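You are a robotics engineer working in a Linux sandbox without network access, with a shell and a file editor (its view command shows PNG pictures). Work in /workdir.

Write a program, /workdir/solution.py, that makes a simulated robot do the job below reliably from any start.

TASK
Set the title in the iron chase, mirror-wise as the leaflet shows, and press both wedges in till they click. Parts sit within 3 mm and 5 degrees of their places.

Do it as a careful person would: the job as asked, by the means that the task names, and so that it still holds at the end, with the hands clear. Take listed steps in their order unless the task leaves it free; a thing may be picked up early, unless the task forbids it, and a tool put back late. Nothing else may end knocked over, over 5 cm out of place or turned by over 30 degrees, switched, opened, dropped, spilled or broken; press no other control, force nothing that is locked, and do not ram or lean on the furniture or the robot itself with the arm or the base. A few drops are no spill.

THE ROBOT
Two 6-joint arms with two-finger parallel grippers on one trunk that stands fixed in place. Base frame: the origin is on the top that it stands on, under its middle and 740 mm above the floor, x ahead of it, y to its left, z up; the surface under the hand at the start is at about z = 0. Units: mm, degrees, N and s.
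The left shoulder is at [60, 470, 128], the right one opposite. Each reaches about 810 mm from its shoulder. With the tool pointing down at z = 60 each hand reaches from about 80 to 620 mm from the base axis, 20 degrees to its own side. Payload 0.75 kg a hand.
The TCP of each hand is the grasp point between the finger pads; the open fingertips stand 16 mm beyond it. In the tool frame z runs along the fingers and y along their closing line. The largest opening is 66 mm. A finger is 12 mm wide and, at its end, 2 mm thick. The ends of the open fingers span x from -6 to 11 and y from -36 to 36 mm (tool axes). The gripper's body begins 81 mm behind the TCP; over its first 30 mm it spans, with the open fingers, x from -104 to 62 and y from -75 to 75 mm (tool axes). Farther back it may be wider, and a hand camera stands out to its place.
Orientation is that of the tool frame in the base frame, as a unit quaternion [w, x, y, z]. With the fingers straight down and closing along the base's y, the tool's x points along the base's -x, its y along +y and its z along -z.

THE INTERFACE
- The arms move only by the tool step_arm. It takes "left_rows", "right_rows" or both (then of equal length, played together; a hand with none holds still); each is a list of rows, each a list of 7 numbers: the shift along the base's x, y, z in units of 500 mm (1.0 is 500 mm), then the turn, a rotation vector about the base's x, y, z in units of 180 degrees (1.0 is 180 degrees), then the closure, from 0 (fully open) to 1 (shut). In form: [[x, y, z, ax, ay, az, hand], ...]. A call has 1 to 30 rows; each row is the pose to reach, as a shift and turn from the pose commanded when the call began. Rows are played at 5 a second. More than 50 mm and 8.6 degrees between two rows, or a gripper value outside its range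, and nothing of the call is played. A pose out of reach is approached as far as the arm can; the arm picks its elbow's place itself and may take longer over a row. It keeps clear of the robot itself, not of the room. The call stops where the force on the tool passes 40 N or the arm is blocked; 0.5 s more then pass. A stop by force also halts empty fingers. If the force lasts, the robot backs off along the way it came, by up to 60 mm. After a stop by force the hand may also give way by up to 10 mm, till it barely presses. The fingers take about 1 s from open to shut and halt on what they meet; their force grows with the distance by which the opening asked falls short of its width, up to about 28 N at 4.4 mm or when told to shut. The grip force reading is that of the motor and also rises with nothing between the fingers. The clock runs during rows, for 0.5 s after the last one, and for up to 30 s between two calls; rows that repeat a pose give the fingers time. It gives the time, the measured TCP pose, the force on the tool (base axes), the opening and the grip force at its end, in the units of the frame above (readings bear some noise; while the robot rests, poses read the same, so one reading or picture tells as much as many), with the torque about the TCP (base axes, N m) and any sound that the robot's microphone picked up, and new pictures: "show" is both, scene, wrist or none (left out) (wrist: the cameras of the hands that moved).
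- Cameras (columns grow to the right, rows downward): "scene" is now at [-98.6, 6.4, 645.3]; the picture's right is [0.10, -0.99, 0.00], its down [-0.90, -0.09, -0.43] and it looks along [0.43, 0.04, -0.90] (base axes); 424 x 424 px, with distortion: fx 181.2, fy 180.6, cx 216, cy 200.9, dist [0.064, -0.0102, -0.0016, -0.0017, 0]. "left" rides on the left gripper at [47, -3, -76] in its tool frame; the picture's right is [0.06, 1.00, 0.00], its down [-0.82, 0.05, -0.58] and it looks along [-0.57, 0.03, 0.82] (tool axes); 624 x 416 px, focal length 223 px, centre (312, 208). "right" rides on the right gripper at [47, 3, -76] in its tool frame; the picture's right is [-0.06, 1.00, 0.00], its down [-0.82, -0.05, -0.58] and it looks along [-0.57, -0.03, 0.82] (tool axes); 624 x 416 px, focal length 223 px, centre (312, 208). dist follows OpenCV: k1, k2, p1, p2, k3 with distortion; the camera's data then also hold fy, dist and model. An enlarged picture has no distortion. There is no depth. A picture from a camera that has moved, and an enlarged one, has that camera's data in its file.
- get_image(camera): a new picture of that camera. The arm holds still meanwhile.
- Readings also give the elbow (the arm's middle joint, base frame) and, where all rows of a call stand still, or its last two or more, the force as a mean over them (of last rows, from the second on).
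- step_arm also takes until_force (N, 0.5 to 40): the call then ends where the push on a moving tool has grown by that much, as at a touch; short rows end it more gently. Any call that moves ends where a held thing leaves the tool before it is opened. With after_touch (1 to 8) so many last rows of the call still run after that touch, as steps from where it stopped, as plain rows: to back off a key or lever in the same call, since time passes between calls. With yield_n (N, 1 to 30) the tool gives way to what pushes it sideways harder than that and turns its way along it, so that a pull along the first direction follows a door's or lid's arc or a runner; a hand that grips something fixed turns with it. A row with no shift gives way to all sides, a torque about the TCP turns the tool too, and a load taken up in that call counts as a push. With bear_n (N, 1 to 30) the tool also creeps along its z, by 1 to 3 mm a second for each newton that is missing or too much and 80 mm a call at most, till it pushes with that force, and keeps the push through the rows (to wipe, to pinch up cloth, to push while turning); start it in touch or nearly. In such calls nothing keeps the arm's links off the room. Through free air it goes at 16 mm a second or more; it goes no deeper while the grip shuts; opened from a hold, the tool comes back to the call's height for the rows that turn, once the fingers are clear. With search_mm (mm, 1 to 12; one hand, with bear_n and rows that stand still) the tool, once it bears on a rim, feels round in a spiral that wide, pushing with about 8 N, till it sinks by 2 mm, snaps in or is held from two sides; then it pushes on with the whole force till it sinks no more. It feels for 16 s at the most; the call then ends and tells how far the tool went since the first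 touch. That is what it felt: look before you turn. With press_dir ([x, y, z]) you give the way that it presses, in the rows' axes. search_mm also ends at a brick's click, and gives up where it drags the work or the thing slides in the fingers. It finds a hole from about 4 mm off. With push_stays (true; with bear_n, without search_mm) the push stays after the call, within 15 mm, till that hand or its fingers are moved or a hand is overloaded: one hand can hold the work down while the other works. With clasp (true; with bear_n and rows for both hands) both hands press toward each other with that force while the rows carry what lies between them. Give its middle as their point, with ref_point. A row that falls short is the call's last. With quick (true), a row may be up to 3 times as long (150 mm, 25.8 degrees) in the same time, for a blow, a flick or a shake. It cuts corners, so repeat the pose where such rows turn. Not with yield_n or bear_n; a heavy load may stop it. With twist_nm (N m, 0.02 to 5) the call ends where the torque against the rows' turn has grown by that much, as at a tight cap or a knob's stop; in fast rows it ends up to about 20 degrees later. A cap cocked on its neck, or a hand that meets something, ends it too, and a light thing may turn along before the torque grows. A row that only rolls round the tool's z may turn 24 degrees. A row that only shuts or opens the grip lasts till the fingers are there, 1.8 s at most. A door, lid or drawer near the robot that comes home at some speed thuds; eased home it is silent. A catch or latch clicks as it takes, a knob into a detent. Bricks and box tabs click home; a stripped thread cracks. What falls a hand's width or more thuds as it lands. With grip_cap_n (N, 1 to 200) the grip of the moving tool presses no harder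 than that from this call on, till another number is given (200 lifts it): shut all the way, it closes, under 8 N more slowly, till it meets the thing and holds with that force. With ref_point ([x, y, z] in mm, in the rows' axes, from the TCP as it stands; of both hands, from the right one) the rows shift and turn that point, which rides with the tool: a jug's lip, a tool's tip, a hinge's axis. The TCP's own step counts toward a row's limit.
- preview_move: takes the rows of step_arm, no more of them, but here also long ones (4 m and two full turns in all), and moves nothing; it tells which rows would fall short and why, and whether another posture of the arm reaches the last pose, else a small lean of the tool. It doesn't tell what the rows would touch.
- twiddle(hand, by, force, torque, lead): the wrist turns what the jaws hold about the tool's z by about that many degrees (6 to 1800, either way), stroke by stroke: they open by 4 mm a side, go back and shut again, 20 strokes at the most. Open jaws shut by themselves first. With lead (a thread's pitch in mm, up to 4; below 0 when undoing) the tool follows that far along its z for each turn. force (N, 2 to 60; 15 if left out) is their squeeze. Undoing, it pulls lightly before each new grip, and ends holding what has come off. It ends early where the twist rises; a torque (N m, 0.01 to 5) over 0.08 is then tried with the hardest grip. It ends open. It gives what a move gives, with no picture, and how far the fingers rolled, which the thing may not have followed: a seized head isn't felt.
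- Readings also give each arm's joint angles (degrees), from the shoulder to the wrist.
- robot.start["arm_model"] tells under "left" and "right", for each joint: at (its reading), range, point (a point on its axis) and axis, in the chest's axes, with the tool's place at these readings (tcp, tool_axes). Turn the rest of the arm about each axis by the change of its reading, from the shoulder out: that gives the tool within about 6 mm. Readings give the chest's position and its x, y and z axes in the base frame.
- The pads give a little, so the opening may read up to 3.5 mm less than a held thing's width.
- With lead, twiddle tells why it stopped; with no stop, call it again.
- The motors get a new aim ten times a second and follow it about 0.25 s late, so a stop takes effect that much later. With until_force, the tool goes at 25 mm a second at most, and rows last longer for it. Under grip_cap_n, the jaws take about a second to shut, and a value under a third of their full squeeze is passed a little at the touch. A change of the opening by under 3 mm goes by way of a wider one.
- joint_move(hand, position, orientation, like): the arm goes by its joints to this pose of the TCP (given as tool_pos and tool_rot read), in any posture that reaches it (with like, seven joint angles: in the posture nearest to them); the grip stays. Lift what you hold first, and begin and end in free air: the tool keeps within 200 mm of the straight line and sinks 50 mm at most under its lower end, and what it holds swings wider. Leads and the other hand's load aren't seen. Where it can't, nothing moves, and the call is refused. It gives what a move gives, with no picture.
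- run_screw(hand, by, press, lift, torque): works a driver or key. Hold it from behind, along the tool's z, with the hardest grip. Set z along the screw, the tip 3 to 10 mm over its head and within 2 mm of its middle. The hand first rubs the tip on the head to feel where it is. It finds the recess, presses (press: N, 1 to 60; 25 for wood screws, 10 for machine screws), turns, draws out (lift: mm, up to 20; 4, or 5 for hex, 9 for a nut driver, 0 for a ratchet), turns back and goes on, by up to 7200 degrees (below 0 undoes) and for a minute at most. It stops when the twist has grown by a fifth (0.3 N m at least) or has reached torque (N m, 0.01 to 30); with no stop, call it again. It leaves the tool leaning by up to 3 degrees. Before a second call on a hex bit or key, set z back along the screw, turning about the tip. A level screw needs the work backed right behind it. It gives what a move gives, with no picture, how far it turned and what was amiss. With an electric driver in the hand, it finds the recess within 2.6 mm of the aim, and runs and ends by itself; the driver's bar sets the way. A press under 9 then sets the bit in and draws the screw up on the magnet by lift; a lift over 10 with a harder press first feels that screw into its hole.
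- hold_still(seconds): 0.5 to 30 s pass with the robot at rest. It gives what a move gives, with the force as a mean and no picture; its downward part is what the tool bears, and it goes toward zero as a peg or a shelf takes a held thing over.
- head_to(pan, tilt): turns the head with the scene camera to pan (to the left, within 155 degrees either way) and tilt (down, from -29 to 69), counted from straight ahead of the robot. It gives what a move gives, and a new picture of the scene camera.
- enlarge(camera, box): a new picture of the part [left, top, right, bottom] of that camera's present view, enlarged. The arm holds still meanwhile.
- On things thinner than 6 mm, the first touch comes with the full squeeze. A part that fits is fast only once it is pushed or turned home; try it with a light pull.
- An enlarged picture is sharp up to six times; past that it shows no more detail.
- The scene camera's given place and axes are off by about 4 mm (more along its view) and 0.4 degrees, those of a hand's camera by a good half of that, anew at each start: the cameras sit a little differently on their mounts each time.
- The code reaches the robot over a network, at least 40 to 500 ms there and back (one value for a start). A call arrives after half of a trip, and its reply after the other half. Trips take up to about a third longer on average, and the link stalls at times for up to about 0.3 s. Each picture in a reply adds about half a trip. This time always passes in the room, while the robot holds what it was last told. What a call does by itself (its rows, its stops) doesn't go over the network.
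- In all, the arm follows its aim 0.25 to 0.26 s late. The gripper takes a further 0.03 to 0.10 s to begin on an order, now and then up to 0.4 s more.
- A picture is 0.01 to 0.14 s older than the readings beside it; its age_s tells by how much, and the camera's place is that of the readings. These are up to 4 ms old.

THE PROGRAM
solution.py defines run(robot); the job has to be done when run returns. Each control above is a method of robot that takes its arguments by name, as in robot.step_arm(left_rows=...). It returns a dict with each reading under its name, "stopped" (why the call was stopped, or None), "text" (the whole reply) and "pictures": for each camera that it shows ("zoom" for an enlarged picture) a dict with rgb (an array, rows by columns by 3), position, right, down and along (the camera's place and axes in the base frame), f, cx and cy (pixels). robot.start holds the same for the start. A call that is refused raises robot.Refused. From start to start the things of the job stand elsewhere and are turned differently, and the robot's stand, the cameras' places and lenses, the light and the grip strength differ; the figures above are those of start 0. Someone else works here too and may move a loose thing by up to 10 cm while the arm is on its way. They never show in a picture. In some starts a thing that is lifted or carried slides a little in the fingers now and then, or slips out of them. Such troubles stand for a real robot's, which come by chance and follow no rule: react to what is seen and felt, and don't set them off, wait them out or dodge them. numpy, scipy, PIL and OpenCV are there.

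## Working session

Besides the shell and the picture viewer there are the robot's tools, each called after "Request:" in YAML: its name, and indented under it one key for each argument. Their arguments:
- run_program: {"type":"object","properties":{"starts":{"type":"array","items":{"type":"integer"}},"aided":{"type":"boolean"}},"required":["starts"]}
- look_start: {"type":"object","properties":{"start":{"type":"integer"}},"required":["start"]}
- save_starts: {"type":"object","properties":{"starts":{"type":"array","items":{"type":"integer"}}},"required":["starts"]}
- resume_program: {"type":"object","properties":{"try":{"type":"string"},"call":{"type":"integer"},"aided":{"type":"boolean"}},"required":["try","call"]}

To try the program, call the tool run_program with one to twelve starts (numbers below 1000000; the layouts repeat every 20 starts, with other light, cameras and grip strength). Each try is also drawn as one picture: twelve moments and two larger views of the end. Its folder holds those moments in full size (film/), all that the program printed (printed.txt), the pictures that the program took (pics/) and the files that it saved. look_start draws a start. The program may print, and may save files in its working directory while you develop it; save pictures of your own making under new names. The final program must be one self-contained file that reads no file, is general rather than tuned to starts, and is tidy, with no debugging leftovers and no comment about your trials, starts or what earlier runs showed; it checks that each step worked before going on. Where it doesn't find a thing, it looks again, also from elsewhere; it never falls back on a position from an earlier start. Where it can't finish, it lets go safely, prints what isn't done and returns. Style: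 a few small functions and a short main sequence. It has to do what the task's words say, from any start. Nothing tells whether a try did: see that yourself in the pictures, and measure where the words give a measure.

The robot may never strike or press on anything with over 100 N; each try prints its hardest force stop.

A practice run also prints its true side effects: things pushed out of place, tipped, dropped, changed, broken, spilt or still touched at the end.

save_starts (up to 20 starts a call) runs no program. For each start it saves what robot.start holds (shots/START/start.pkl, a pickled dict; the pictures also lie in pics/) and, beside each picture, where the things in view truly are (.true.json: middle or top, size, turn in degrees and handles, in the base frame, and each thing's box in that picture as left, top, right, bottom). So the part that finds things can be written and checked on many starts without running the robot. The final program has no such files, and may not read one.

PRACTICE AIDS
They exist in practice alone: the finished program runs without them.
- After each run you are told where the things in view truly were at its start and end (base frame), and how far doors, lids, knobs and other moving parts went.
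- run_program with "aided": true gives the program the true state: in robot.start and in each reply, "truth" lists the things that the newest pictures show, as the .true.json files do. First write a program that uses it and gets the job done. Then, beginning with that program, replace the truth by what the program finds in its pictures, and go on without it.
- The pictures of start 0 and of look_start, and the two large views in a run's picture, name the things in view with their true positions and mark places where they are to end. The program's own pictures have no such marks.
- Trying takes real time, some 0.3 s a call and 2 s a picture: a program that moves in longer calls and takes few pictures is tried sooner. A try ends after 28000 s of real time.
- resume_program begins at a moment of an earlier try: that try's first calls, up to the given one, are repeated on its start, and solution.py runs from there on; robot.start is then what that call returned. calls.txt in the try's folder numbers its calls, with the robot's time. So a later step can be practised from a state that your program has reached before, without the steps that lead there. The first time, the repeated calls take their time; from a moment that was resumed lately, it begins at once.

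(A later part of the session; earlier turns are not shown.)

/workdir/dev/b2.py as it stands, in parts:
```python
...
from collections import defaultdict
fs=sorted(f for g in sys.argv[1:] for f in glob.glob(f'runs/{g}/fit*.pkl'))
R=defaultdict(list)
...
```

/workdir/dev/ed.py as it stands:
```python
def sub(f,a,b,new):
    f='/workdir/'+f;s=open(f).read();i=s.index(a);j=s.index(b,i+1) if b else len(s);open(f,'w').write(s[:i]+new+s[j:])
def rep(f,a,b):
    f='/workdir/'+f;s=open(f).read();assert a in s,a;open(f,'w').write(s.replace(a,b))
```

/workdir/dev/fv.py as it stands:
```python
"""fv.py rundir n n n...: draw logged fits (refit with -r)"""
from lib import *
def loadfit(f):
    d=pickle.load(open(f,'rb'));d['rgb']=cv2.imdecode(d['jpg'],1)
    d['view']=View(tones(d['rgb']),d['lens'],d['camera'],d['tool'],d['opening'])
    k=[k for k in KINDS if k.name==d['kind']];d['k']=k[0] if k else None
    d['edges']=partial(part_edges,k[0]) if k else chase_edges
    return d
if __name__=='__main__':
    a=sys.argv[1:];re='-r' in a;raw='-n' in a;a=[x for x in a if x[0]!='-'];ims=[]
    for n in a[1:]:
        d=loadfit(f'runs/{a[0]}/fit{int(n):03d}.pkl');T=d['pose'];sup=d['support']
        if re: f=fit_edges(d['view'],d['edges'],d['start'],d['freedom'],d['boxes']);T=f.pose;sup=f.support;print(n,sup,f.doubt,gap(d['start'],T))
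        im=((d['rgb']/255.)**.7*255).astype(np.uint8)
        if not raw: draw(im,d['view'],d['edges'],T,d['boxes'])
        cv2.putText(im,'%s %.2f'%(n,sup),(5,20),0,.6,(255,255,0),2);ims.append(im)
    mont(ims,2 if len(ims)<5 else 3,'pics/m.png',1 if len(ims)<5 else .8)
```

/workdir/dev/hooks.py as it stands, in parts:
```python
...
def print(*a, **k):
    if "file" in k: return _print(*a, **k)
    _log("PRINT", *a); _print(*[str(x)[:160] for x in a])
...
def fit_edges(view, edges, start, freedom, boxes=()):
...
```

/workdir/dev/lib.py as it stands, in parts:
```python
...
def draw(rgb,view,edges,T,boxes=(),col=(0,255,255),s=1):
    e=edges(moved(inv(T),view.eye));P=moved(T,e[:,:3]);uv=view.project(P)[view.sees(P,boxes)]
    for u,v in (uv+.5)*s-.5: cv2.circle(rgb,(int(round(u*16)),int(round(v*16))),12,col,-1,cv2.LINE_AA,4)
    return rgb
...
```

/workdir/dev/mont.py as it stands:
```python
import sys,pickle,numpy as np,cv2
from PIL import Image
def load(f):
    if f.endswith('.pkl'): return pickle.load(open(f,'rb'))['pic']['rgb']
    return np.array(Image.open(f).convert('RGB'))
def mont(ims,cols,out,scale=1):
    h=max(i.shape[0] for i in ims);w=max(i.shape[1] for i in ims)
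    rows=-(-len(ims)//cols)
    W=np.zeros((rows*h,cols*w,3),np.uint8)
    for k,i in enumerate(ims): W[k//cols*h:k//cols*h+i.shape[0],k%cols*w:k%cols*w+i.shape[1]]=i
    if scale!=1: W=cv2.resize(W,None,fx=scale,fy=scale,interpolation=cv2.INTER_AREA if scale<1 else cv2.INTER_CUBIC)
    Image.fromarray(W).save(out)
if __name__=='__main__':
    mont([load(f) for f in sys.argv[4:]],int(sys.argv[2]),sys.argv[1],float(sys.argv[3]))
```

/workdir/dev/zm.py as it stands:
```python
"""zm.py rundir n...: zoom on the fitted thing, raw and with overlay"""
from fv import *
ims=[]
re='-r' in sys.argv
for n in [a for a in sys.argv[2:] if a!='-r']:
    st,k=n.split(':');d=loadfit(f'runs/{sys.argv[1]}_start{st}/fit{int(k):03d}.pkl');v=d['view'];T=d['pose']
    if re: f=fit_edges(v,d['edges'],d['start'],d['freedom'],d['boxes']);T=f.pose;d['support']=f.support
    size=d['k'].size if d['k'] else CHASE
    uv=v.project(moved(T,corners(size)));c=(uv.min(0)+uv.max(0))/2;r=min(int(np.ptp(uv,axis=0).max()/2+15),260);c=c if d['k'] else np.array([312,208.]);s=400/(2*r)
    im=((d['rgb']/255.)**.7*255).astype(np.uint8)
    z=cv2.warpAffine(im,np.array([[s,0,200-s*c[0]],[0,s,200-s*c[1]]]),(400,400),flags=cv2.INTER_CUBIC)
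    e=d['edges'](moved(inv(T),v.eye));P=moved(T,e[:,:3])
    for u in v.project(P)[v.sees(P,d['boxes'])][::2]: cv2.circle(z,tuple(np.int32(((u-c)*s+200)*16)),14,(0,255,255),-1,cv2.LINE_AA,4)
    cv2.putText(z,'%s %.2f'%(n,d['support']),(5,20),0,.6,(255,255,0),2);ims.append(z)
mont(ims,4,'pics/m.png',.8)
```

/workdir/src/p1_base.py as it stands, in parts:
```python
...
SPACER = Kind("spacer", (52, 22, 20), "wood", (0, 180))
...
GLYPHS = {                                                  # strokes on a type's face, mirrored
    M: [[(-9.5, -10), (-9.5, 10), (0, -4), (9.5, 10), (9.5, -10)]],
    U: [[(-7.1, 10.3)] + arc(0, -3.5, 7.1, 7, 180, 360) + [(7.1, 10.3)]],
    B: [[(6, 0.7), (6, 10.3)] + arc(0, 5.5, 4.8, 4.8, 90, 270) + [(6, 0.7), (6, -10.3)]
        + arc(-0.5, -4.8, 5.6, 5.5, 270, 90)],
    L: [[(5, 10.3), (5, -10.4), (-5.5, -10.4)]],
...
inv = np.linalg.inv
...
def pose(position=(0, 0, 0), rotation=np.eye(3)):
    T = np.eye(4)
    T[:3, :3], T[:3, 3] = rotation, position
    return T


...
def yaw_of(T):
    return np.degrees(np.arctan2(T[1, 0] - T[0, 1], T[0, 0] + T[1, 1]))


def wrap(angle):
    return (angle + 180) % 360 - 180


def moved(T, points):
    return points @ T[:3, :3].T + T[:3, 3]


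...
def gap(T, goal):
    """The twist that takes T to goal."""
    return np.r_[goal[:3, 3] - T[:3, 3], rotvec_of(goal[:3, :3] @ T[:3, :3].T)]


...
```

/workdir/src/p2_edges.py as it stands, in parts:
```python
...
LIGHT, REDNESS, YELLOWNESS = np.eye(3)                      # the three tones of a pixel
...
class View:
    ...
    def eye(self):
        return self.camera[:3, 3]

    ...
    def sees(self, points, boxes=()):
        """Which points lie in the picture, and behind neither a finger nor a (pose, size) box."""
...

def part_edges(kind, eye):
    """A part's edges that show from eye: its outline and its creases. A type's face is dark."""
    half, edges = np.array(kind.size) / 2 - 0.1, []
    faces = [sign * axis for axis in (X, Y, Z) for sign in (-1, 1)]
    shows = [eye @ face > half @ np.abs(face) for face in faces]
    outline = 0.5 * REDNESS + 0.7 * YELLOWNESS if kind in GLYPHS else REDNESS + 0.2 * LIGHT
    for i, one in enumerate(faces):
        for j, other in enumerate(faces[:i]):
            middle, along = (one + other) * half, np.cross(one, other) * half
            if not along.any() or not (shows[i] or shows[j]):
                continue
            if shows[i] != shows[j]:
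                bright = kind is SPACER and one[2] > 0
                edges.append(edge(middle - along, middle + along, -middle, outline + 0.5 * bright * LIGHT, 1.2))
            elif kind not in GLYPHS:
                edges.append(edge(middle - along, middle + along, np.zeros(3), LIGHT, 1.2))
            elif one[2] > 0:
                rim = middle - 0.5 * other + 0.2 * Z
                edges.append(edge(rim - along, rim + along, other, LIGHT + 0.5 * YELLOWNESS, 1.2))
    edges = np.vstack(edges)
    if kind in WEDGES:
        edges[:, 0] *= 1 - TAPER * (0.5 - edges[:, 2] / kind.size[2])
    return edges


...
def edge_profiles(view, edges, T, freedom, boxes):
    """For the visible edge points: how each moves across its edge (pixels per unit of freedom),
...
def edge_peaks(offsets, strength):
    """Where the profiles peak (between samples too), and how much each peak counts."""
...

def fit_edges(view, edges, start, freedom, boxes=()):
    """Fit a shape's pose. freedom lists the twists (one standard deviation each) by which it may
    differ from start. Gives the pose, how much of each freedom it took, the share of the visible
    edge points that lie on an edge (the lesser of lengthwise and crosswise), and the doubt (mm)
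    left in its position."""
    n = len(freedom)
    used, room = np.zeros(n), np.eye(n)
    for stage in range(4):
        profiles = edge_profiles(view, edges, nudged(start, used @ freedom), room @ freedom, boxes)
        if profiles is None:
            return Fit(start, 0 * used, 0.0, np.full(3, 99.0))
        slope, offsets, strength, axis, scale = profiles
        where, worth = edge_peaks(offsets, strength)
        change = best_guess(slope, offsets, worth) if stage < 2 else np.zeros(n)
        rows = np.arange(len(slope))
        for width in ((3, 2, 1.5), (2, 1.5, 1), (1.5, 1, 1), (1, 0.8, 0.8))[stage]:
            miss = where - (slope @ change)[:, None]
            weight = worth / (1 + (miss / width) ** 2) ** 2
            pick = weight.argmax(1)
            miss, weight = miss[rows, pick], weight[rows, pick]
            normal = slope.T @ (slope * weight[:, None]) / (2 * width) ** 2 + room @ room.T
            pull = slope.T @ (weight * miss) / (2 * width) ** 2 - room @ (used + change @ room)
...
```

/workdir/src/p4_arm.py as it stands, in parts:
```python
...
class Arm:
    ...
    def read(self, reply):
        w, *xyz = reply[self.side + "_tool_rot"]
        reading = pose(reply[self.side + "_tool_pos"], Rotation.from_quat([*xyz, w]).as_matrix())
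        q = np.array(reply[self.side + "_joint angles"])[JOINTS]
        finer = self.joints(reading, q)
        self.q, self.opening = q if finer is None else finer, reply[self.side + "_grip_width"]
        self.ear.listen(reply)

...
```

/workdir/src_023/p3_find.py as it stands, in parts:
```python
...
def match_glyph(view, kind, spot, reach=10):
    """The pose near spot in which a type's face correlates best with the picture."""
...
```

```bash
cd /workdir; sed -E 's/ +/ /g; s/trim \[[^]]*\]//; s/array//g; s/doubt \[[^]]*\]//' runs/024_start16/log.txt | grep -A75 "CHOOSE.*letter U" | grep -v "held sup" | uniq | cut -c1-170 | head -48
```

```text
 174.0 CHOOSE call 80 cpu 3.3 ('letter U', 'left', 95, 30, 'margin', 8, ([114.4, 336.3]), ([120., -20.]))
 186.7 move right n 18 to [ 270. -440. 240.] miss [-1.7 -0.4 2.7 0.4 -0.7 -0.1]  w 38.5
 198.0 move left n 28 to [115.5 323.6 70.6] miss [2.7 0.1 0.5 0. 0.1 0.2]  w 40.1
 198.0 fit 28 letter U sup 1.00  chg [-4.2 4.3 3.9 1.2 -0.4 4.3]
 201.2 move left n 3 to [115.9 323.9 47.7] miss [-0.4 1.6 -2.7 0.9 0.2 -0.2]  w 40.1
 203.3 move left n 2 to [115.9 323.9 25.7] miss [-0.6 1.3 -1.3 0.4 -0.1 0. ]  w 40.1
 203.3 fit 29 letter U sup 1.00  chg [ 1.5 0.8 0.6 0.2 -0.3 0.1]
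 206.1 move left n 1 to [116.2 324. 25.8] miss [-0.2 -1.2 0.4 -0.3 -0.2 -0.4]  w 40.1
 210.4 move left n 5 to [116.2 324. 70.8] miss [-0.2 -1.3 -0.2 -0.2 0.1 -0.1]  w 24.3
 210.4 PICK call 92 cpu 1.3 ('held', ([ 2.1, -0.3, 2.8, 0. , 0.1, -0.1]), 'err', ([ 0.1, 0.3, 0.1, -0.6, -1.8, -2.8]))
 220.5 move left n 28 to [109.9 -32.4 72. ] miss [-4.3 0.7 -2.8 0.5 0.3 -0.2]  w 24.1
 220.5 preview left hand would fall short: row 4, 5 (row 4: the arm would meet the robot's body; short by 4.0 mm and 0.0 degrees; no clear postur
 220.5 PRINT Looking again: the left arm can't go there
 224.6 move left n 2 to [110.3 -31.7 72.5] miss [-1.1 0.2 -2.9 0.1 0.2 -0.2]  w 24.1
 224.6 preview left hand would fall short: row 5 (row 5: the arm would meet the robot's body; short by 8.0 mm and 0.0 degrees; no clear posture r
 224.6 PRINT Looking again: the left arm can't go there
 228.7 move left n 2 to [110.2 -31.6 72.7] miss [-0.7 -0.3 0.2 -0.1 0.1 0. ]  w 24.1
 228.7 preview left hand would fall short: row 5 (row 5: the arm would meet the robot's body; short by 5.0 mm and 1.0 degrees; no clear posture r
 228.7 PRINT Looking again: the left arm can't go there
 228.7 PRINT Looking again: no clear way for the left arm
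 228.7 Traceback (most recent call last):
 File "solution.py", line 1255, in run
 try: _run(spy)
 ~~~~^^^^^
 File "solution.py", line 1170, in run
 clear_hand(arm, bench)
 ~~~~~~~~~~^^^^^^^^^^^^
 File "solution.py", line 1142, in clear_hand
 put_down(arm, bench, next(spots))
 ~~~~~~~~^^^^^^^^^^^^^^^^^^^^^^^^^
 File "solution.py", line 1026, in put_down
 travel(arm, bench, shifted(spot, Z * HOVER) @ inv(arm.load.pose))
 ~~~~~~^^^^^^^^^^^^^^^^^^^^^^^^^^^^^^^^^^^^^^^^^^^^^^^^^^^^^^^^^^^
 File "solution.py", line 848, in travel
 raise Trouble(f"no clear way for the {arm.side} arm")
<run_path>.Trouble: no clear way for the left arm

 255.2 PRINT VERDICT ['letter M', 'letter U', 'letter B', 'letter L unseen', 'letter A', 'red wedge', 'spacer', 'rosette', 'spacer', 'orange wedge']
```

```bash
cd /workdir; cat > dev/fm.py <<'E'
"""fm.py run start:fit ... : whole pictures with fits, small"""
from fv import *
ims=[];re='-r' in sys.argv
for n in [a for a in sys.argv[2:] if a[0]!='-']:
    st,k=n.split(':');d=loadfit(f'runs/{sys.argv[1]}_start{st}/fit{int(k):03d}.pkl');T=d['pose'];sup=d['support']
    if re: f=fit_edges(d['view'],d['edges'],d['start'],d['freedom'],d['boxes']);T=f.pose;sup=f.support
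    im=((d['rgb']/255.)**.7*255).astype(np.uint8);draw(im,d['view'],d['edges'],T,d['boxes'])
    cv2.putText(im,'%s %.2f'%(n,sup),(5,25),0,.9,(255,255,0),2);ims.append(im)
mont(ims,3 if len(ims)>4 else 2,'pics/m.png',.7 if len(ims)>4 else 1)
E
python3 dev/fm.py 024 10:20 11:139 11:171 11:201 13:1 15:60 15:110 15:144 18:65 19:87 19:117 5:20
```

```text
(no output)
```

View /workdir/pics/m.png

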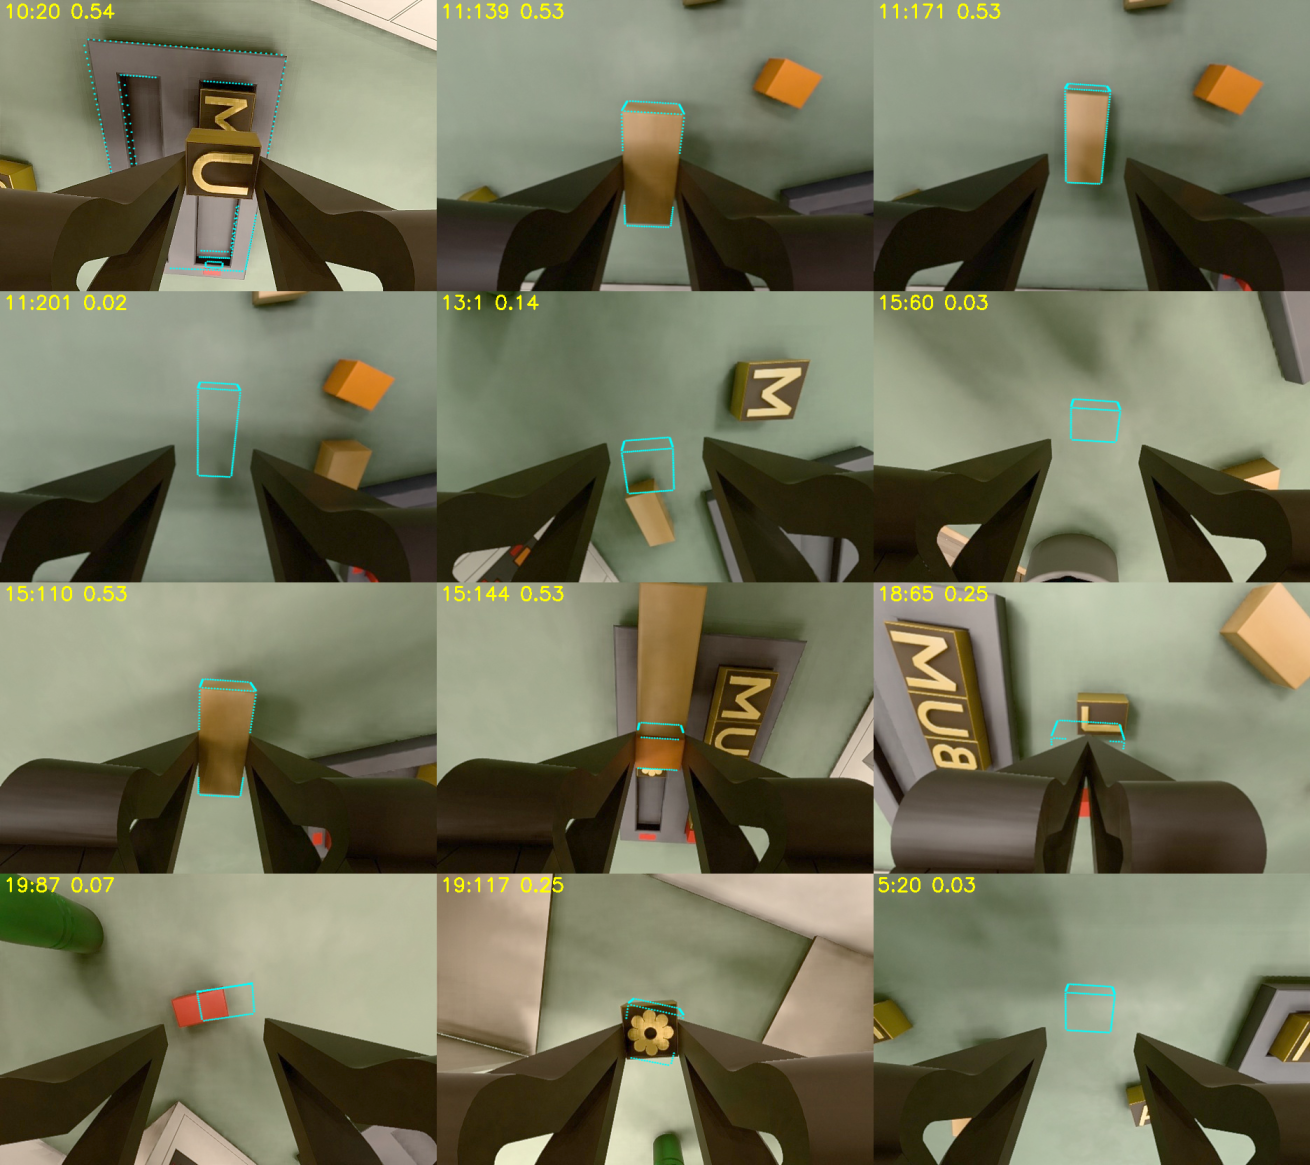

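```bash
cd /workdir; cat > dev/e1.py <<'E'
"""e1.py run start:fit: per-edge residual and strength"""
from fv import *
for n in sys.argv[2:]:
    st,k=n.split(':');d=loadfit(f'runs/{sys.argv[1]}_start{st}/fit{int(k):03d}.pkl');v=d['view'];T=d['pose']
    E=d['edges'](moved(inv(T),v.eye));E=E[v.sees(moved(T,E[:,:3]),d['boxes'])]
    pr=edge_profiles(v,lambda e:E,T,np.eye(6)*.1,());wh,wo=edge_peaks(pr[1],pr[2]);w=wo/(1+(wh/3)**2);k=w.argmax(1);i=np.arange(len(k))
    mid=len(pr[1])//2;s0=pr[2][:,mid-3:mid+4].max(1)
    G={}
    for e,r,ww,s in zip(E,wh[i,k],wo[i,k],s0):
        ax=np.abs(e[3:6]).argmax();m=np.sign(e[:3]).astype(int);m[ax]=0;G.setdefault((tuple(map(int,m)),'crease' if not e[6:9].any() else ''),[]).append((r,ww,s))
    print(n,'; '.join('%s%s n%d r%.1f w%.2f s%.2f'%(*k,len(a),*np.median(a,0)) for k,a in G.items()))
E
python3 dev/e1.py 024 11:139 15:110 11:171; python3 dev/zm.py 024 11:139 15:110 11:171 19:117; grep "CHOOSE.*\(rosette\|red\)" runs/024_start19/log.txt | cut -c1-150;  grep -B4 "fit 115" runs/024_start19/log.txt | cut -c1-170
```

```text
11:139 (-1, -1, 0) n16 r-0.2 w0.76 s0.20; (-1, 1, 0) n16 r0.3 w0.79 s0.22; (-1, 0, -1) n18 r-0.3 w0.76 s0.20; (-1, 0, 1)crease n18 r-0.1 w0.78 s0.21; (1, 0, 1) n18 r0.6 w0.37 s0.07; (0, -1, 1) n22 r0.1 w0.81 s0.23; (0, 1, 1) n22 r0.2 w0.97 s0.42
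15:110 (1, -1, 0) n16 r0.5 w0.84 s0.24; (1, 1, 0) n16 r0.2 w0.69 s0.17; (1, 0, -1) n18 r-0.2 w0.75 s0.19; (-1, 0, 1) n18 r-0.1 w0.29 s0.05; (1, 0, 1)crease n18 r0.0 w0.71 s0.17; (0, -1, 1) n24 r0.2 w0.99 s0.59; (0, 1, 1) n23 r1.4 w0.82 s0.22
11:171 (-1, -1, 0) n16 r-7.3 w0.10 s0.04; (-1, 1, 0) n16 r-5.9 w0.45 s0.00; (-1, 0, -1) n18 r-6.7 w0.52 s0.02; (-1, 0, 1)crease n18 r-0.2 w0.89 s0.29; (1, 0, 1) n18 r-0.6 w0.98 s0.48; (0, -1, 1) n43 r0.2 w0.99 s0.52; (0, 1, 1) n43 r0.2 w1.00 s0.97
 481.6 CHOOSE call 279 cpu 1.1 ('red wedge', 'right', 0, 12, 'margin', 8, array([ 352.3, -142.5]), 'direct')
 508.4 CHOOSE call 293 cpu 1.3 ('red wedge', 'right', 0, 12, 'margin', 8, array([ 352.3, -142.5]), 'direct')
 540.3 CHOOSE call 306 cpu 1.3 ('red wedge', 'right', 0, 12, 'margin', 8, array([ 352.3, -142.5]), 'direct')
 571.6 CHOOSE call 319 cpu 1.8 ('red wedge', 'right', 0, 0, 'margin', 8, array([ 352.3, -142.5]), array([200.,  20.]))
 614.6 CHOOSE call 336 cpu 1.8 ('red wedge', 'left', 0, 0, 'margin', 8, array([202.1,  19.4]), 'direct')
 707.5 CHOOSE call 390 cpu 1.6 ('rosette', 'right', 195, 12, 'margin', 8, array([ 471.3, -175. ]), array([200.,  20.]))
 761.9 CHOOSE call 419 cpu 2.1 ('rosette', 'left', 0, 0, 'margin', 8, array([206.8,  27.5]), 'direct')
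 731.9   fit 114 rosette  sup 0.79 doubt [0.1 0.1 0.4] chg [ 2.3 -1.7  1.6 -0.1 -0.4 -0.3]
 733.5   move right n 1 to [ 465.7 -176.    27.5] miss [-1.6  2.  -1.   0.1  0.1  0.3]  trim [-0.38, 0.83] w 40.7
 734.7   move right n 1 to [ 465.7 -176.    27.5] miss [-0.6  1.2 -0.   0.1 -0.1 -0.3]  trim [-0.38, 0.82] w 40.7
 738.2   move right n 5 to [ 465.7 -176.    72.5] miss [-0.1  0.2 -2.2 -0.2  0.3  0.2]  trim [-0.49, 0.87] w 21.0
 738.2   fit 115 rosette held sup 0.25 doubt [0.3 0.5 0.9] chg [-0.7 -0.1  0.2  0.2 -0.6  0. ]
```

View /workdir/pics/m.png

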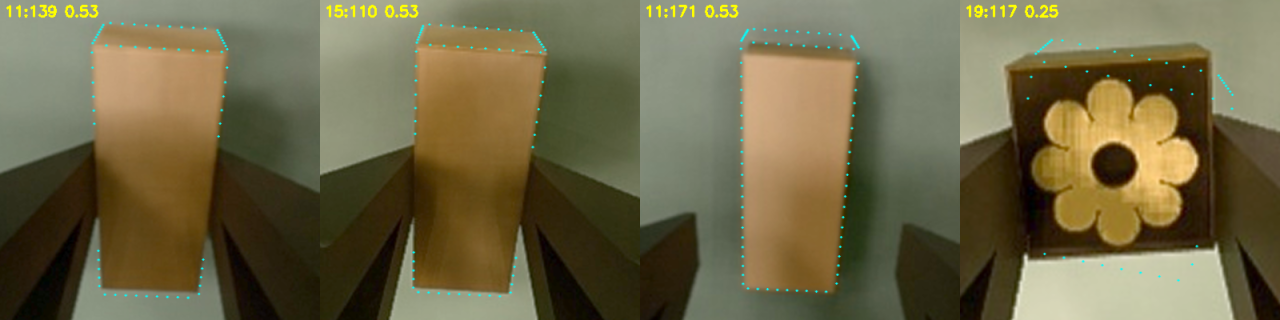

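```bash
cd /workdir; cat > dev/b3.py <<'E'
"""spacer fits with different brightness weights"""
from fv import *
import lib
src=open('src/p2_edges.py').read()
fs=[f for f in sorted(glob.glob('runs/02[34]*/fit*.pkl')) if pickle.load(open(f,'rb'))['kind']=='spacer']
D=[loadfit(f) for f in fs];D=[(f,d) for f,d in zip(fs,D) if not(len(d['freedom'])==6 and len(d['boxes']))]
for w in sys.argv[1:]:
    g=dict(vars(lib));exec(src.replace('0.5 * bright',w+' * bright'),g);S=[]
    for f,d in D:
        r=g['fit_edges'](d['view'],partial(g['part_edges'],SPACER),d['start'],d['freedom'],d['boxes']);S.append((r.support,len(d['freedom'])==6,np.linalg.norm(gap(r.pose,d['pose'])[:3]),f[5:-4]))
    for h in(0,1):
        a=np.array([s[:3] for s in S if s[1]==h]);print(w,'held' if h else 'mat',len(a),np.percentile(a[:,0],[0,3,10,50]).round(2),'moved',np.percentile(a[:,2],[50,90,100]),[s[3] for s in S if s[1]==h and s[0]<.6][:6])
E
python3 dev/b3.py 0 0.5 > /tmp/a & python3 dev/b3.py 0.2; wait; cat /tmp/a;  for r in runs/024_start*; do grep -v preview $r/log.txt | grep -B1 "held thing left" | sed -E 's/ +/ /g; s/trim \[[^]]*\]//; s/array//g; s/doubt \[[^]]*\]//' | cut -c1-70; done | cat -s
```

```text
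0.2 mat 70 [0.02 0.53 0.91 1.  ] moved [0.31 0.67 7.06] ['023_start9/fit076', '024_start11/fit171', '024_start11/fit201', '024_start15/fit088']
0.2 held 121 [0.55 0.61 0.66 0.92] moved [0.25 0.83 2.05] ['024_start11/fit199']
0 mat 70 [0.02 0.48 0.53 1.  ] moved [0.76 3.23 7.4 ] ['023_start7/fit063', '023_start9/fit076', '024_start11/fit135', '024_start11/fit143', '024_start11/fit171', '024_start11/fit201']
0 held 121 [0.53 0.53 0.55 0.95] moved [0.53 1.22 2.67] ['023_start9/fit078', '023_start9/fit079', '023_start9/fit080', '024_start11/fit137', '024_start11/fit138', '024_start11/fit139']
0.5 mat 70 [0.05 0.54 0.92 1.  ] moved [0.12 0.44 8.62] ['024_start11/fit171', '024_start11/fit201', '024_start15/fit088']
0.5 held 121 [0.53 0.61 0.66 0.89] moved [0.21 0.72 2.69] ['024_start15/fit126']
 354.2 PRINT Looking again: the letter L is not seen in the fingers
 356.4 REPLY step_arm stopped in row 1 (left hand): the held thing lef
--
 947.7 move left n 4 to [281.7 -0.2 41.2] miss [ 0. -0.5 3.2 -0.2 -0.2
 951.8 REPLY step_arm stopped in row 9 (left hand): the held thing lef
 246.3 move left n 4 to [356.1 79. 34.9] miss [ 0.3 -0.6 2.2 -0. -0.2 
 250.1 REPLY step_arm stopped in row 9 (left hand): the held thing lef
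--
 381.3 PRINT Looking again: the letter A does not go into its channel
 390.6 REPLY step_arm stopped in row 15 (left hand): the held thing le
```

```bash
cd /workdir; cat > dev/b4.py <<'E'
from fv import *
for n in '19:87 19:88 19:89 10:20 11:171 15:88 13:1 11:201'.split():
    st,k=n.split(':');d=loadfit(f'runs/024_start{st}/fit{int(k):03d}.pkl');o=[]
    for a,b in((1,1),(2,1),(3,1),(2,2),(3,2),(4,1)):
        F=d['freedom'].copy();F[:6]*=a;F[6:8]*=b
        r=fit_edges(d['view'],d['edges'],d['start'],F,d['boxes']);o.append('%.2f %s'%(r.support,gap(d['start'],r.pose)[:3].round().astype(int)))
    print(n,np.linalg.norm(d['freedom'][:6,:3],axis=0),*o,sep=' | ')
E
cat > dev/b5.py <<'E'
from fv import *
S=[]
for f in sorted(glob.glob('runs/02[34]*/fit*.pkl')):
    d=pickle.load(open(f,'rb'))
    if len(d['freedom'])==12 and d['freedom'][6,0]==3 and d['kind'] and ('letter' in d['kind'] or 'ros' in d['kind']) and d['support']>.55:
        d=loadfit(f);T=d['pose'];k=d['k']
        m=match_glyph(d['view'],k,T[:3,3],reach=3);a=min(abs(wrap(yaw_of(m.pose)-yaw_of(T)-t)) for t in k.turns)
        other=max(match_glyph(d['view'],o,T[:3,3],reach=3).score for o in GLYPHS if o!=k)
        S.append((m.score,a,other,k.name,f[5:-4]))
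a=np.array([s[:3] for s in S]);print(len(a),np.percentile(a,[0,3,10,50,90,100],axis=0).T.round(2));print([s for s in S if s[0]<.75 or s[1]>10])
E
python3 dev/b4.py & python3 dev/b5.py > /tmp/a; wait; cat /tmp/a
```

```text
19:87 | [11.62 11.93  8.97] | 0.07 [  3 -10   1] | 0.11 [ 2 -9  3] | 0.07 [ 0 -9  3] | 0.07 [ 0 -9  3] | 0.07 [-1 -8  3] | 1.00 [  7 -12   3]
19:88 | [11.82 12.12  8.98] | 0.11 [  4 -10   2] | 0.07 [  3 -10   3] | 0.07 [ 0 -9  3] | 0.07 [ 0 -9  3] | 0.07 [ 0 -9  3] | 0.07 [-1 -9  3]
19:89 | [11.74 12.03  8.97] | 0.11 [-3 -7  2] | 1.00 [  7 -12   3] | 0.07 [ 0 -9  2] | 0.07 [ 0 -9  2] | 1.00 [  7 -12   3] | 1.00 [  7 -12   3]
10:20 | [4.12 4.8  3.4 ] | 0.63 [-1 -1 -6] | 0.62 [-9 -2 -3] | 0.59 [-8 -2 -3] | 0.61 [-9 -2 -3] | 0.59 [-7 -2 -3] | 0.67 [-1 -1 -6]
11:171 | [3.99 4.38 3.77] | 0.53 [-1 -1  8] | 0.53 [-1 -1  8] | 0.53 [-1 -1  8] | 0.53 [-1 -1  8] | 0.53 [-1 -1  8] | 0.53 [-1  0  8]
15:88 | [4.8  3.02 2.34] | 0.05 [-11   7   2] | 1.00 [-16   2   2] | 1.00 [-16   2   2] | 1.00 [-15   2   2] | 1.00 [-15   2   2] | 1.00 [-16   2   2]
13:1 | [11.66 11.44  7.73] | 0.03 [0 0 0] | 0.07 [-39  12   7] | 0.15 [-38  -6  -2] | 0.08 [-40   9   4] | 0.06 [-29  16   7] | 0.05 [-31  15   8]
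11:201 | [3.95 4.34 3.76] | 0.05 [ 0 -9  1] | 0.05 [  1 -12   3] | 0.05 [  1 -12   3] | 0.05 [  0 -12   2] | 0.05 [ 14 -10  11] | 0.05 [ 18 -10   9]
162 [[0.66 0.79 0.83 0.9  0.94 0.96]
 [0.   0.02 0.13 0.77 1.95 3.27]
 [0.36 0.4  0.44 0.55 0.65 0.75]]
[(np.float32(0.73069364), np.float64(0.7185168078049458), np.float32(0.49863026), 'letter A', '023_start1/fit032'), (np.float32(0.7358419), np.float64(2.8829990658001634), np.float32(0.49715948), 'letter L', '024_start10/fit096'), (np.float32(0.656325), np.float64(1.85539384080613), np.float32(0.5711564), 'letter A', '024_start19/fit074')]
```

```bash
cd /workdir; python3 - <<'E'
exec(open('dev/ed.py').read())
sub('src/p2_edges.py','def fit_edges','    for stage in range(4):','''def fit_from(view, edges, start, freedom, boxes, used):
    """One run of fit_edges, which begins with that much of each freedom used."""
    n = len(freedom)
    room = np.eye(n)
''')
open('src/p2_edges.py','a').write('''def fit_edges(view, edges, start, freedom, boxes=()):
    """Fit a shape's pose. freedom lists the twists (one standard deviation each) by which it may
    differ from start. Gives the pose, how much of each freedom it took, the share of the visible
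    edge points that lie on an edge (the lesser of lengthwise and crosswise), and the doubt (mm)
    left in its position. A poor fit is tried anew from other guesses."""
    best = fit_from(view, edges, start, freedom, boxes, np.zeros(len(freedom)))
    for guess in 1.3 * np.random.default_rng(0).standard_normal((10, len(freedom))):
        if best.support < 0.75:
            fit = fit_from(view, edges, start, freedom, boxes, guess)
            best = fit if fit.support > best.support + 0.12 else best
    return best


''')
rep('src/p2_edges.py','0.5 * bright * LIGHT','0.3 * bright * LIGHT')
E
tail -32 src/p2_edges.py | head -20; cat > dev/b6.py <<'E'
"""refit the poor fits of runs"""
from fv import *
for f in sorted(f for g in sys.argv[1:] for f in glob.glob(f'runs/{g}/fit*.pkl')):
    d=pickle.load(open(f,'rb'))
    if d['support']<.75 and len(d['freedom'])==12:
        d=loadfit(f);r=fit_edges(d['view'],d['edges'],d['start'],d['freedom'],d['boxes']);g=gap(d['pose'],r.pose)[:3]
        if r.support<.6 or np.abs(g).max()>1.5: print(f[14:-4].replace('/fit',':'),d['kind'],'first' if d['freedom'][6,0]==3 else '','%.2f -> %.2f'%(d['support'],r.support),g.round().astype(int),'|u| %.1f'%np.linalg.norm(r.used))
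E
python3 dev/b6.py '024_start1[0-4]' > /tmp/a & python3 dev/b6.py '024_start1[5-9]' '024_start[58]'; wait; cat /tmp/a
```

```text
        rows = np.arange(len(slope))
        for width in ((3, 2, 1.5), (2, 1.5, 1), (1.5, 1, 1), (1, 0.8, 0.8))[stage]:
            miss = where - (slope @ change)[:, None]
            weight = worth / (1 + (miss / width) ** 2) ** 2
            pick = weight.argmax(1)
            miss, weight = miss[rows, pick], weight[rows, pick]
            normal = slope.T @ (slope * weight[:, None]) / (2 * width) ** 2 + room @ room.T
            pull = slope.T @ (weight * miss) / (2 * width) ** 2 - room @ (used + change @ room)
            change = change + np.linalg.solve(normal, pull)
        used = used + change @ room
        spread = room.T @ inv(normal) @ room
        room = np.linalg.cholesky(inv(inv(25 * spread + 0.01 * np.eye(n)) + 4 * np.eye(n))).T
    T = nudged(start, used @ freedom)
    own = freedom[:, :3] @ T[:3, :3]
    on_edge = (np.abs(miss) < np.maximum(1.2 * scale, 2)) & (worth[rows, pick] > 0.25)
    support = min((on_edge[axis == k].sum() + 2) / (np.sum(axis == k) + 2) for k in (0, 1))
    return Fit(T, used, support, np.sqrt(np.diag(own.T @ spread @ own)))


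def fit_edges(view, edges, start, freedom, boxes=()):
15:060 letter L first 0.03 -> 0.03 [0 0 0] |u| 0.0
17:025 None  0.67 -> 0.58 [0 0 0] |u| 0.3
19:087 red wedge first 0.07 -> 0.88 [14 -6 -1] |u| 2.3
19:088 red wedge first 0.07 -> 0.83 [ 4 -2  2] |u| 2.3
19:089 red wedge first 0.11 -> 1.00 [ 9 -5  0] |u| 2.7
5:020 letter U first 0.03 -> 0.03 [0 0 0] |u| 0.0
10:011 None first 0.60 -> 0.64 [ 0  0 -2] |u| 0.7
10:020 None first 0.54 -> 0.63 [ 0  0 -2] |u| 1.7
10:091 None first 0.63 -> 0.89 [3 0 2] |u| 1.4
11:171 spacer first 0.53 -> 0.84 [ 2  0 -3] |u| 1.5
11:201 spacer first 0.02 -> 0.02 [0 0 0] |u| 0.0
13:001 letter M first 0.14 -> 0.35 [-64 -15 -11] |u| 4.4
13:002 letter M first 0.74 -> 0.72 [-2 -1 -7] |u| 1.8
```

```bash
cd /workdir; python3 dev/fm.py 024 10:20 10:11 17:25 13:2 -r; grep -A1 "fit 11 " runs/024_start10/log.txt | cut -c1-150
```

```text
  69.3   fit 11 chase  sup 0.60 doubt [0.2 0.1 0.3] chg [-0.3 -0.2  0.1 -0.1  0.2 -0.1]
  69.3 SEE_CHASE call 39 cpu 0.6 est [-57.2  23.4  61.8] yaw -0.3 true [-54.9  25.9  58.5] yaw -0.0
```

View /workdir/pics/m.png

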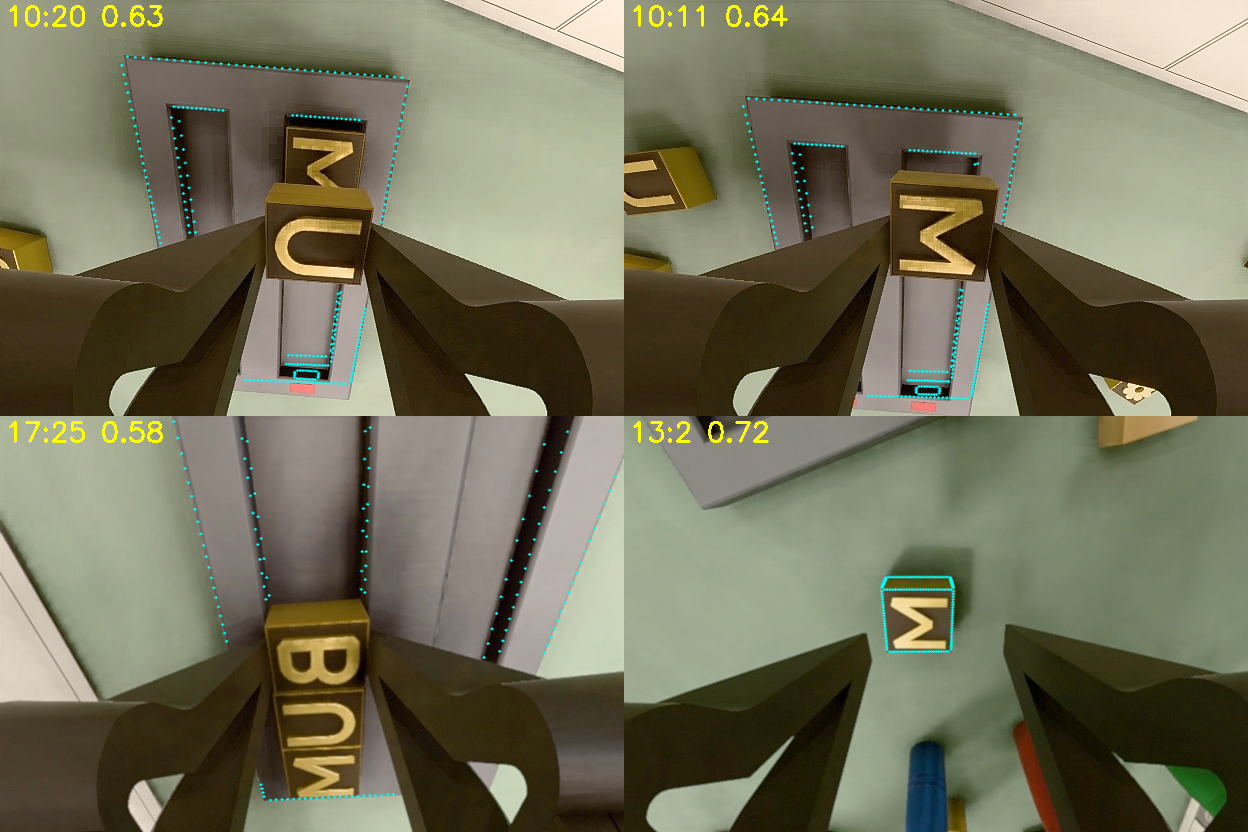

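```bash
cd /workdir; python3 - <<'E'
exec(open('dev/ed.py').read())
sub('src/p2_edges.py','    for guess in 1.3 *',None,'''    for guess in np.random.default_rng(0).standard_normal((10, len(freedom))) * np.linspace(0, 0.9, 10)[:, None]:
        if best.support < 0.75:
            fit = fit_from(view, edges, start, 2 * freedom, boxes, guess)
            best = fit._replace(used=2 * fit.used) if fit.support > best.support + 0.12 else best
    return best


''')
rep('src/p2_edges.py','A poor fit is tried anew from other guesses.','A poor fit is tried anew from other guesses, with more freedom.')
E
python3 dev/b6.py '024_start1[0-4]' > /tmp/a & python3 dev/b6.py '024_start1[5-9]' '024_start[58]' '023*'; wait; cat /tmp/a;  python3 dev/fm.py 024 10:20 10:11 10:91 11:171 -r
```

```text
1:017 letter B first 0.03 -> 0.03 [0 0 0] |u| 0.0
10:005 None first 0.53 -> 0.92 [-1  1  5] |u| 6.5
10:014 None  0.31 -> 0.94 [6 0 0] |u| 4.5
10:021 None first 0.62 -> 0.88 [1 1 3] |u| 5.4
10:028 None first 0.60 -> 0.96 [-1  0  2] |u| 5.7
10:030 None  0.47 -> 0.77 [4 0 1] |u| 3.4
3:083 None  0.73 -> 0.96 [ 0  0 -2] |u| 0.8
5:003 letter M first 0.60 -> 0.64 [ 0  0 -2] |u| 1.5
5:038 None first 0.73 -> 0.81 [-1 -1 -2] |u| 1.8
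6:029 letter L  0.67 -> 0.97 [-1 -1 -4] |u| 0.9
7:041 red wedge  0.52 -> 0.56 [0 0 0] |u| 0.4
9:087 orange wedge first 0.71 -> 1.00 [0 0 3] |u| 2.6
9:088 orange wedge first 0.71 -> 1.00 [0 0 3] |u| 2.7
15:060 letter L first 0.03 -> 0.03 [0 0 0] |u| 0.0
17:025 None  0.67 -> 0.58 [0 0 0] |u| 0.3
19:087 red wedge first 0.07 -> 1.00 [14 -7 -2] |u| 4.4
19:088 red wedge first 0.07 -> 1.00 [ 4 -3  1] |u| 4.7
19:089 red wedge first 0.11 -> 1.00 [ 9 -5  0] |u| 3.8
5:020 letter U first 0.03 -> 0.03 [0 0 0] |u| 0.0
10:005 None first 0.58 -> 0.87 [-1  0  5] |u| 4.8
10:011 None first 0.60 -> 0.95 [-1  0  5] |u| 6.7
10:020 None first 0.54 -> 0.63 [ 0  0 -2] |u| 1.7
10:091 None first 0.63 -> 0.96 [3 0 0] |u| 4.2
11:171 spacer first 0.53 -> 0.53 [0 0 0] |u| 2.4
11:201 spacer first 0.02 -> 0.02 [0 0 0] |u| 0.0
13:001 letter M first 0.14 -> 0.27 [13 -3  1] |u| 2.7
13:002 letter M first 0.74 -> 0.72 [-2 -1 -7] |u| 1.8
```

View /workdir/pics/m.png

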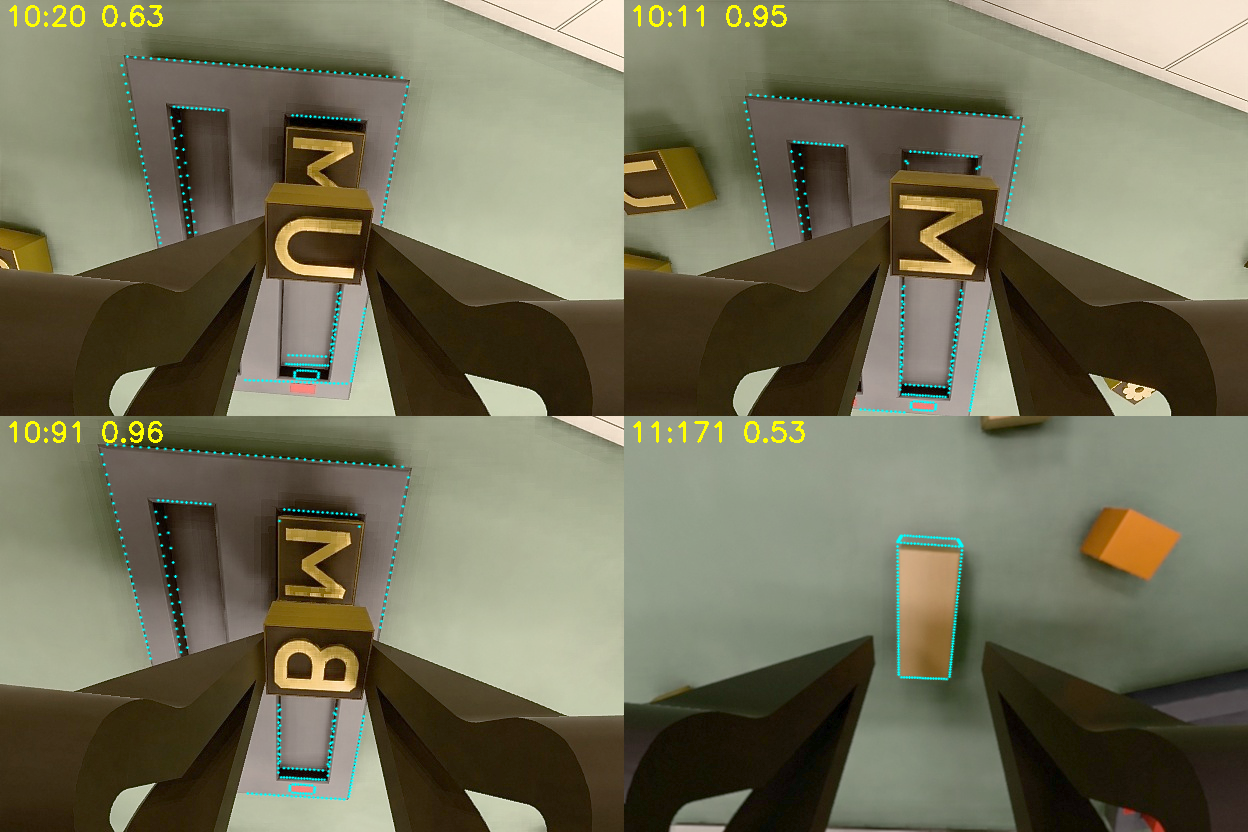

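```bash
cd /workdir; python3 - <<'E'
import glob,re,numpy as np
np.set_printoptions(precision=1,suppress=True,linewidth=200)
M=[];D=[]
for f in sorted(glob.glob('runs/02[34]*/log.txt')):
    E={'left':[],'right':[]}
    for l in open(f):
        if 'move ' in l: side='left' if 'left' in l else 'right'
        if 'INSERT' in l: E[side].append(np.array(re.search(r"'err', array\(\[(.*?)\]",l)[1].split(','),float))
    for s,a in E.items():
        if len(a)>2: a=np.array(a);M.append(np.median(a,0));D+=list(a-np.median(a,0));print(f[5:-8],s,M[-1]) if np.abs(M[-1][3:5]).max()>3.6 else 0
print('sd of means',np.std(M,0),'max',np.abs(M).max(0),'mean',np.mean(M,0));print('within',np.std(D,0),np.abs(D).max(0))
E
```

```text
023_start10 left [ 1.4  0.8 -0.8 -4.2 -1.6  4.6]
024_start10 left [ 1.3  0.7 -0.7 -4.5 -1.6  4.1]
sd of means [0.9 0.5 0.7 2.1 1.1 2. ] max [2.  1.4 1.4 4.5 2.8 4.6] mean [-0.1 -0.  -0.  -0.2  0.2  1.1]
within [0.2 0.1 0.2 0.5 0.3 0.6] [1.  0.8 0.9 3.2 0.7 2.9]
```

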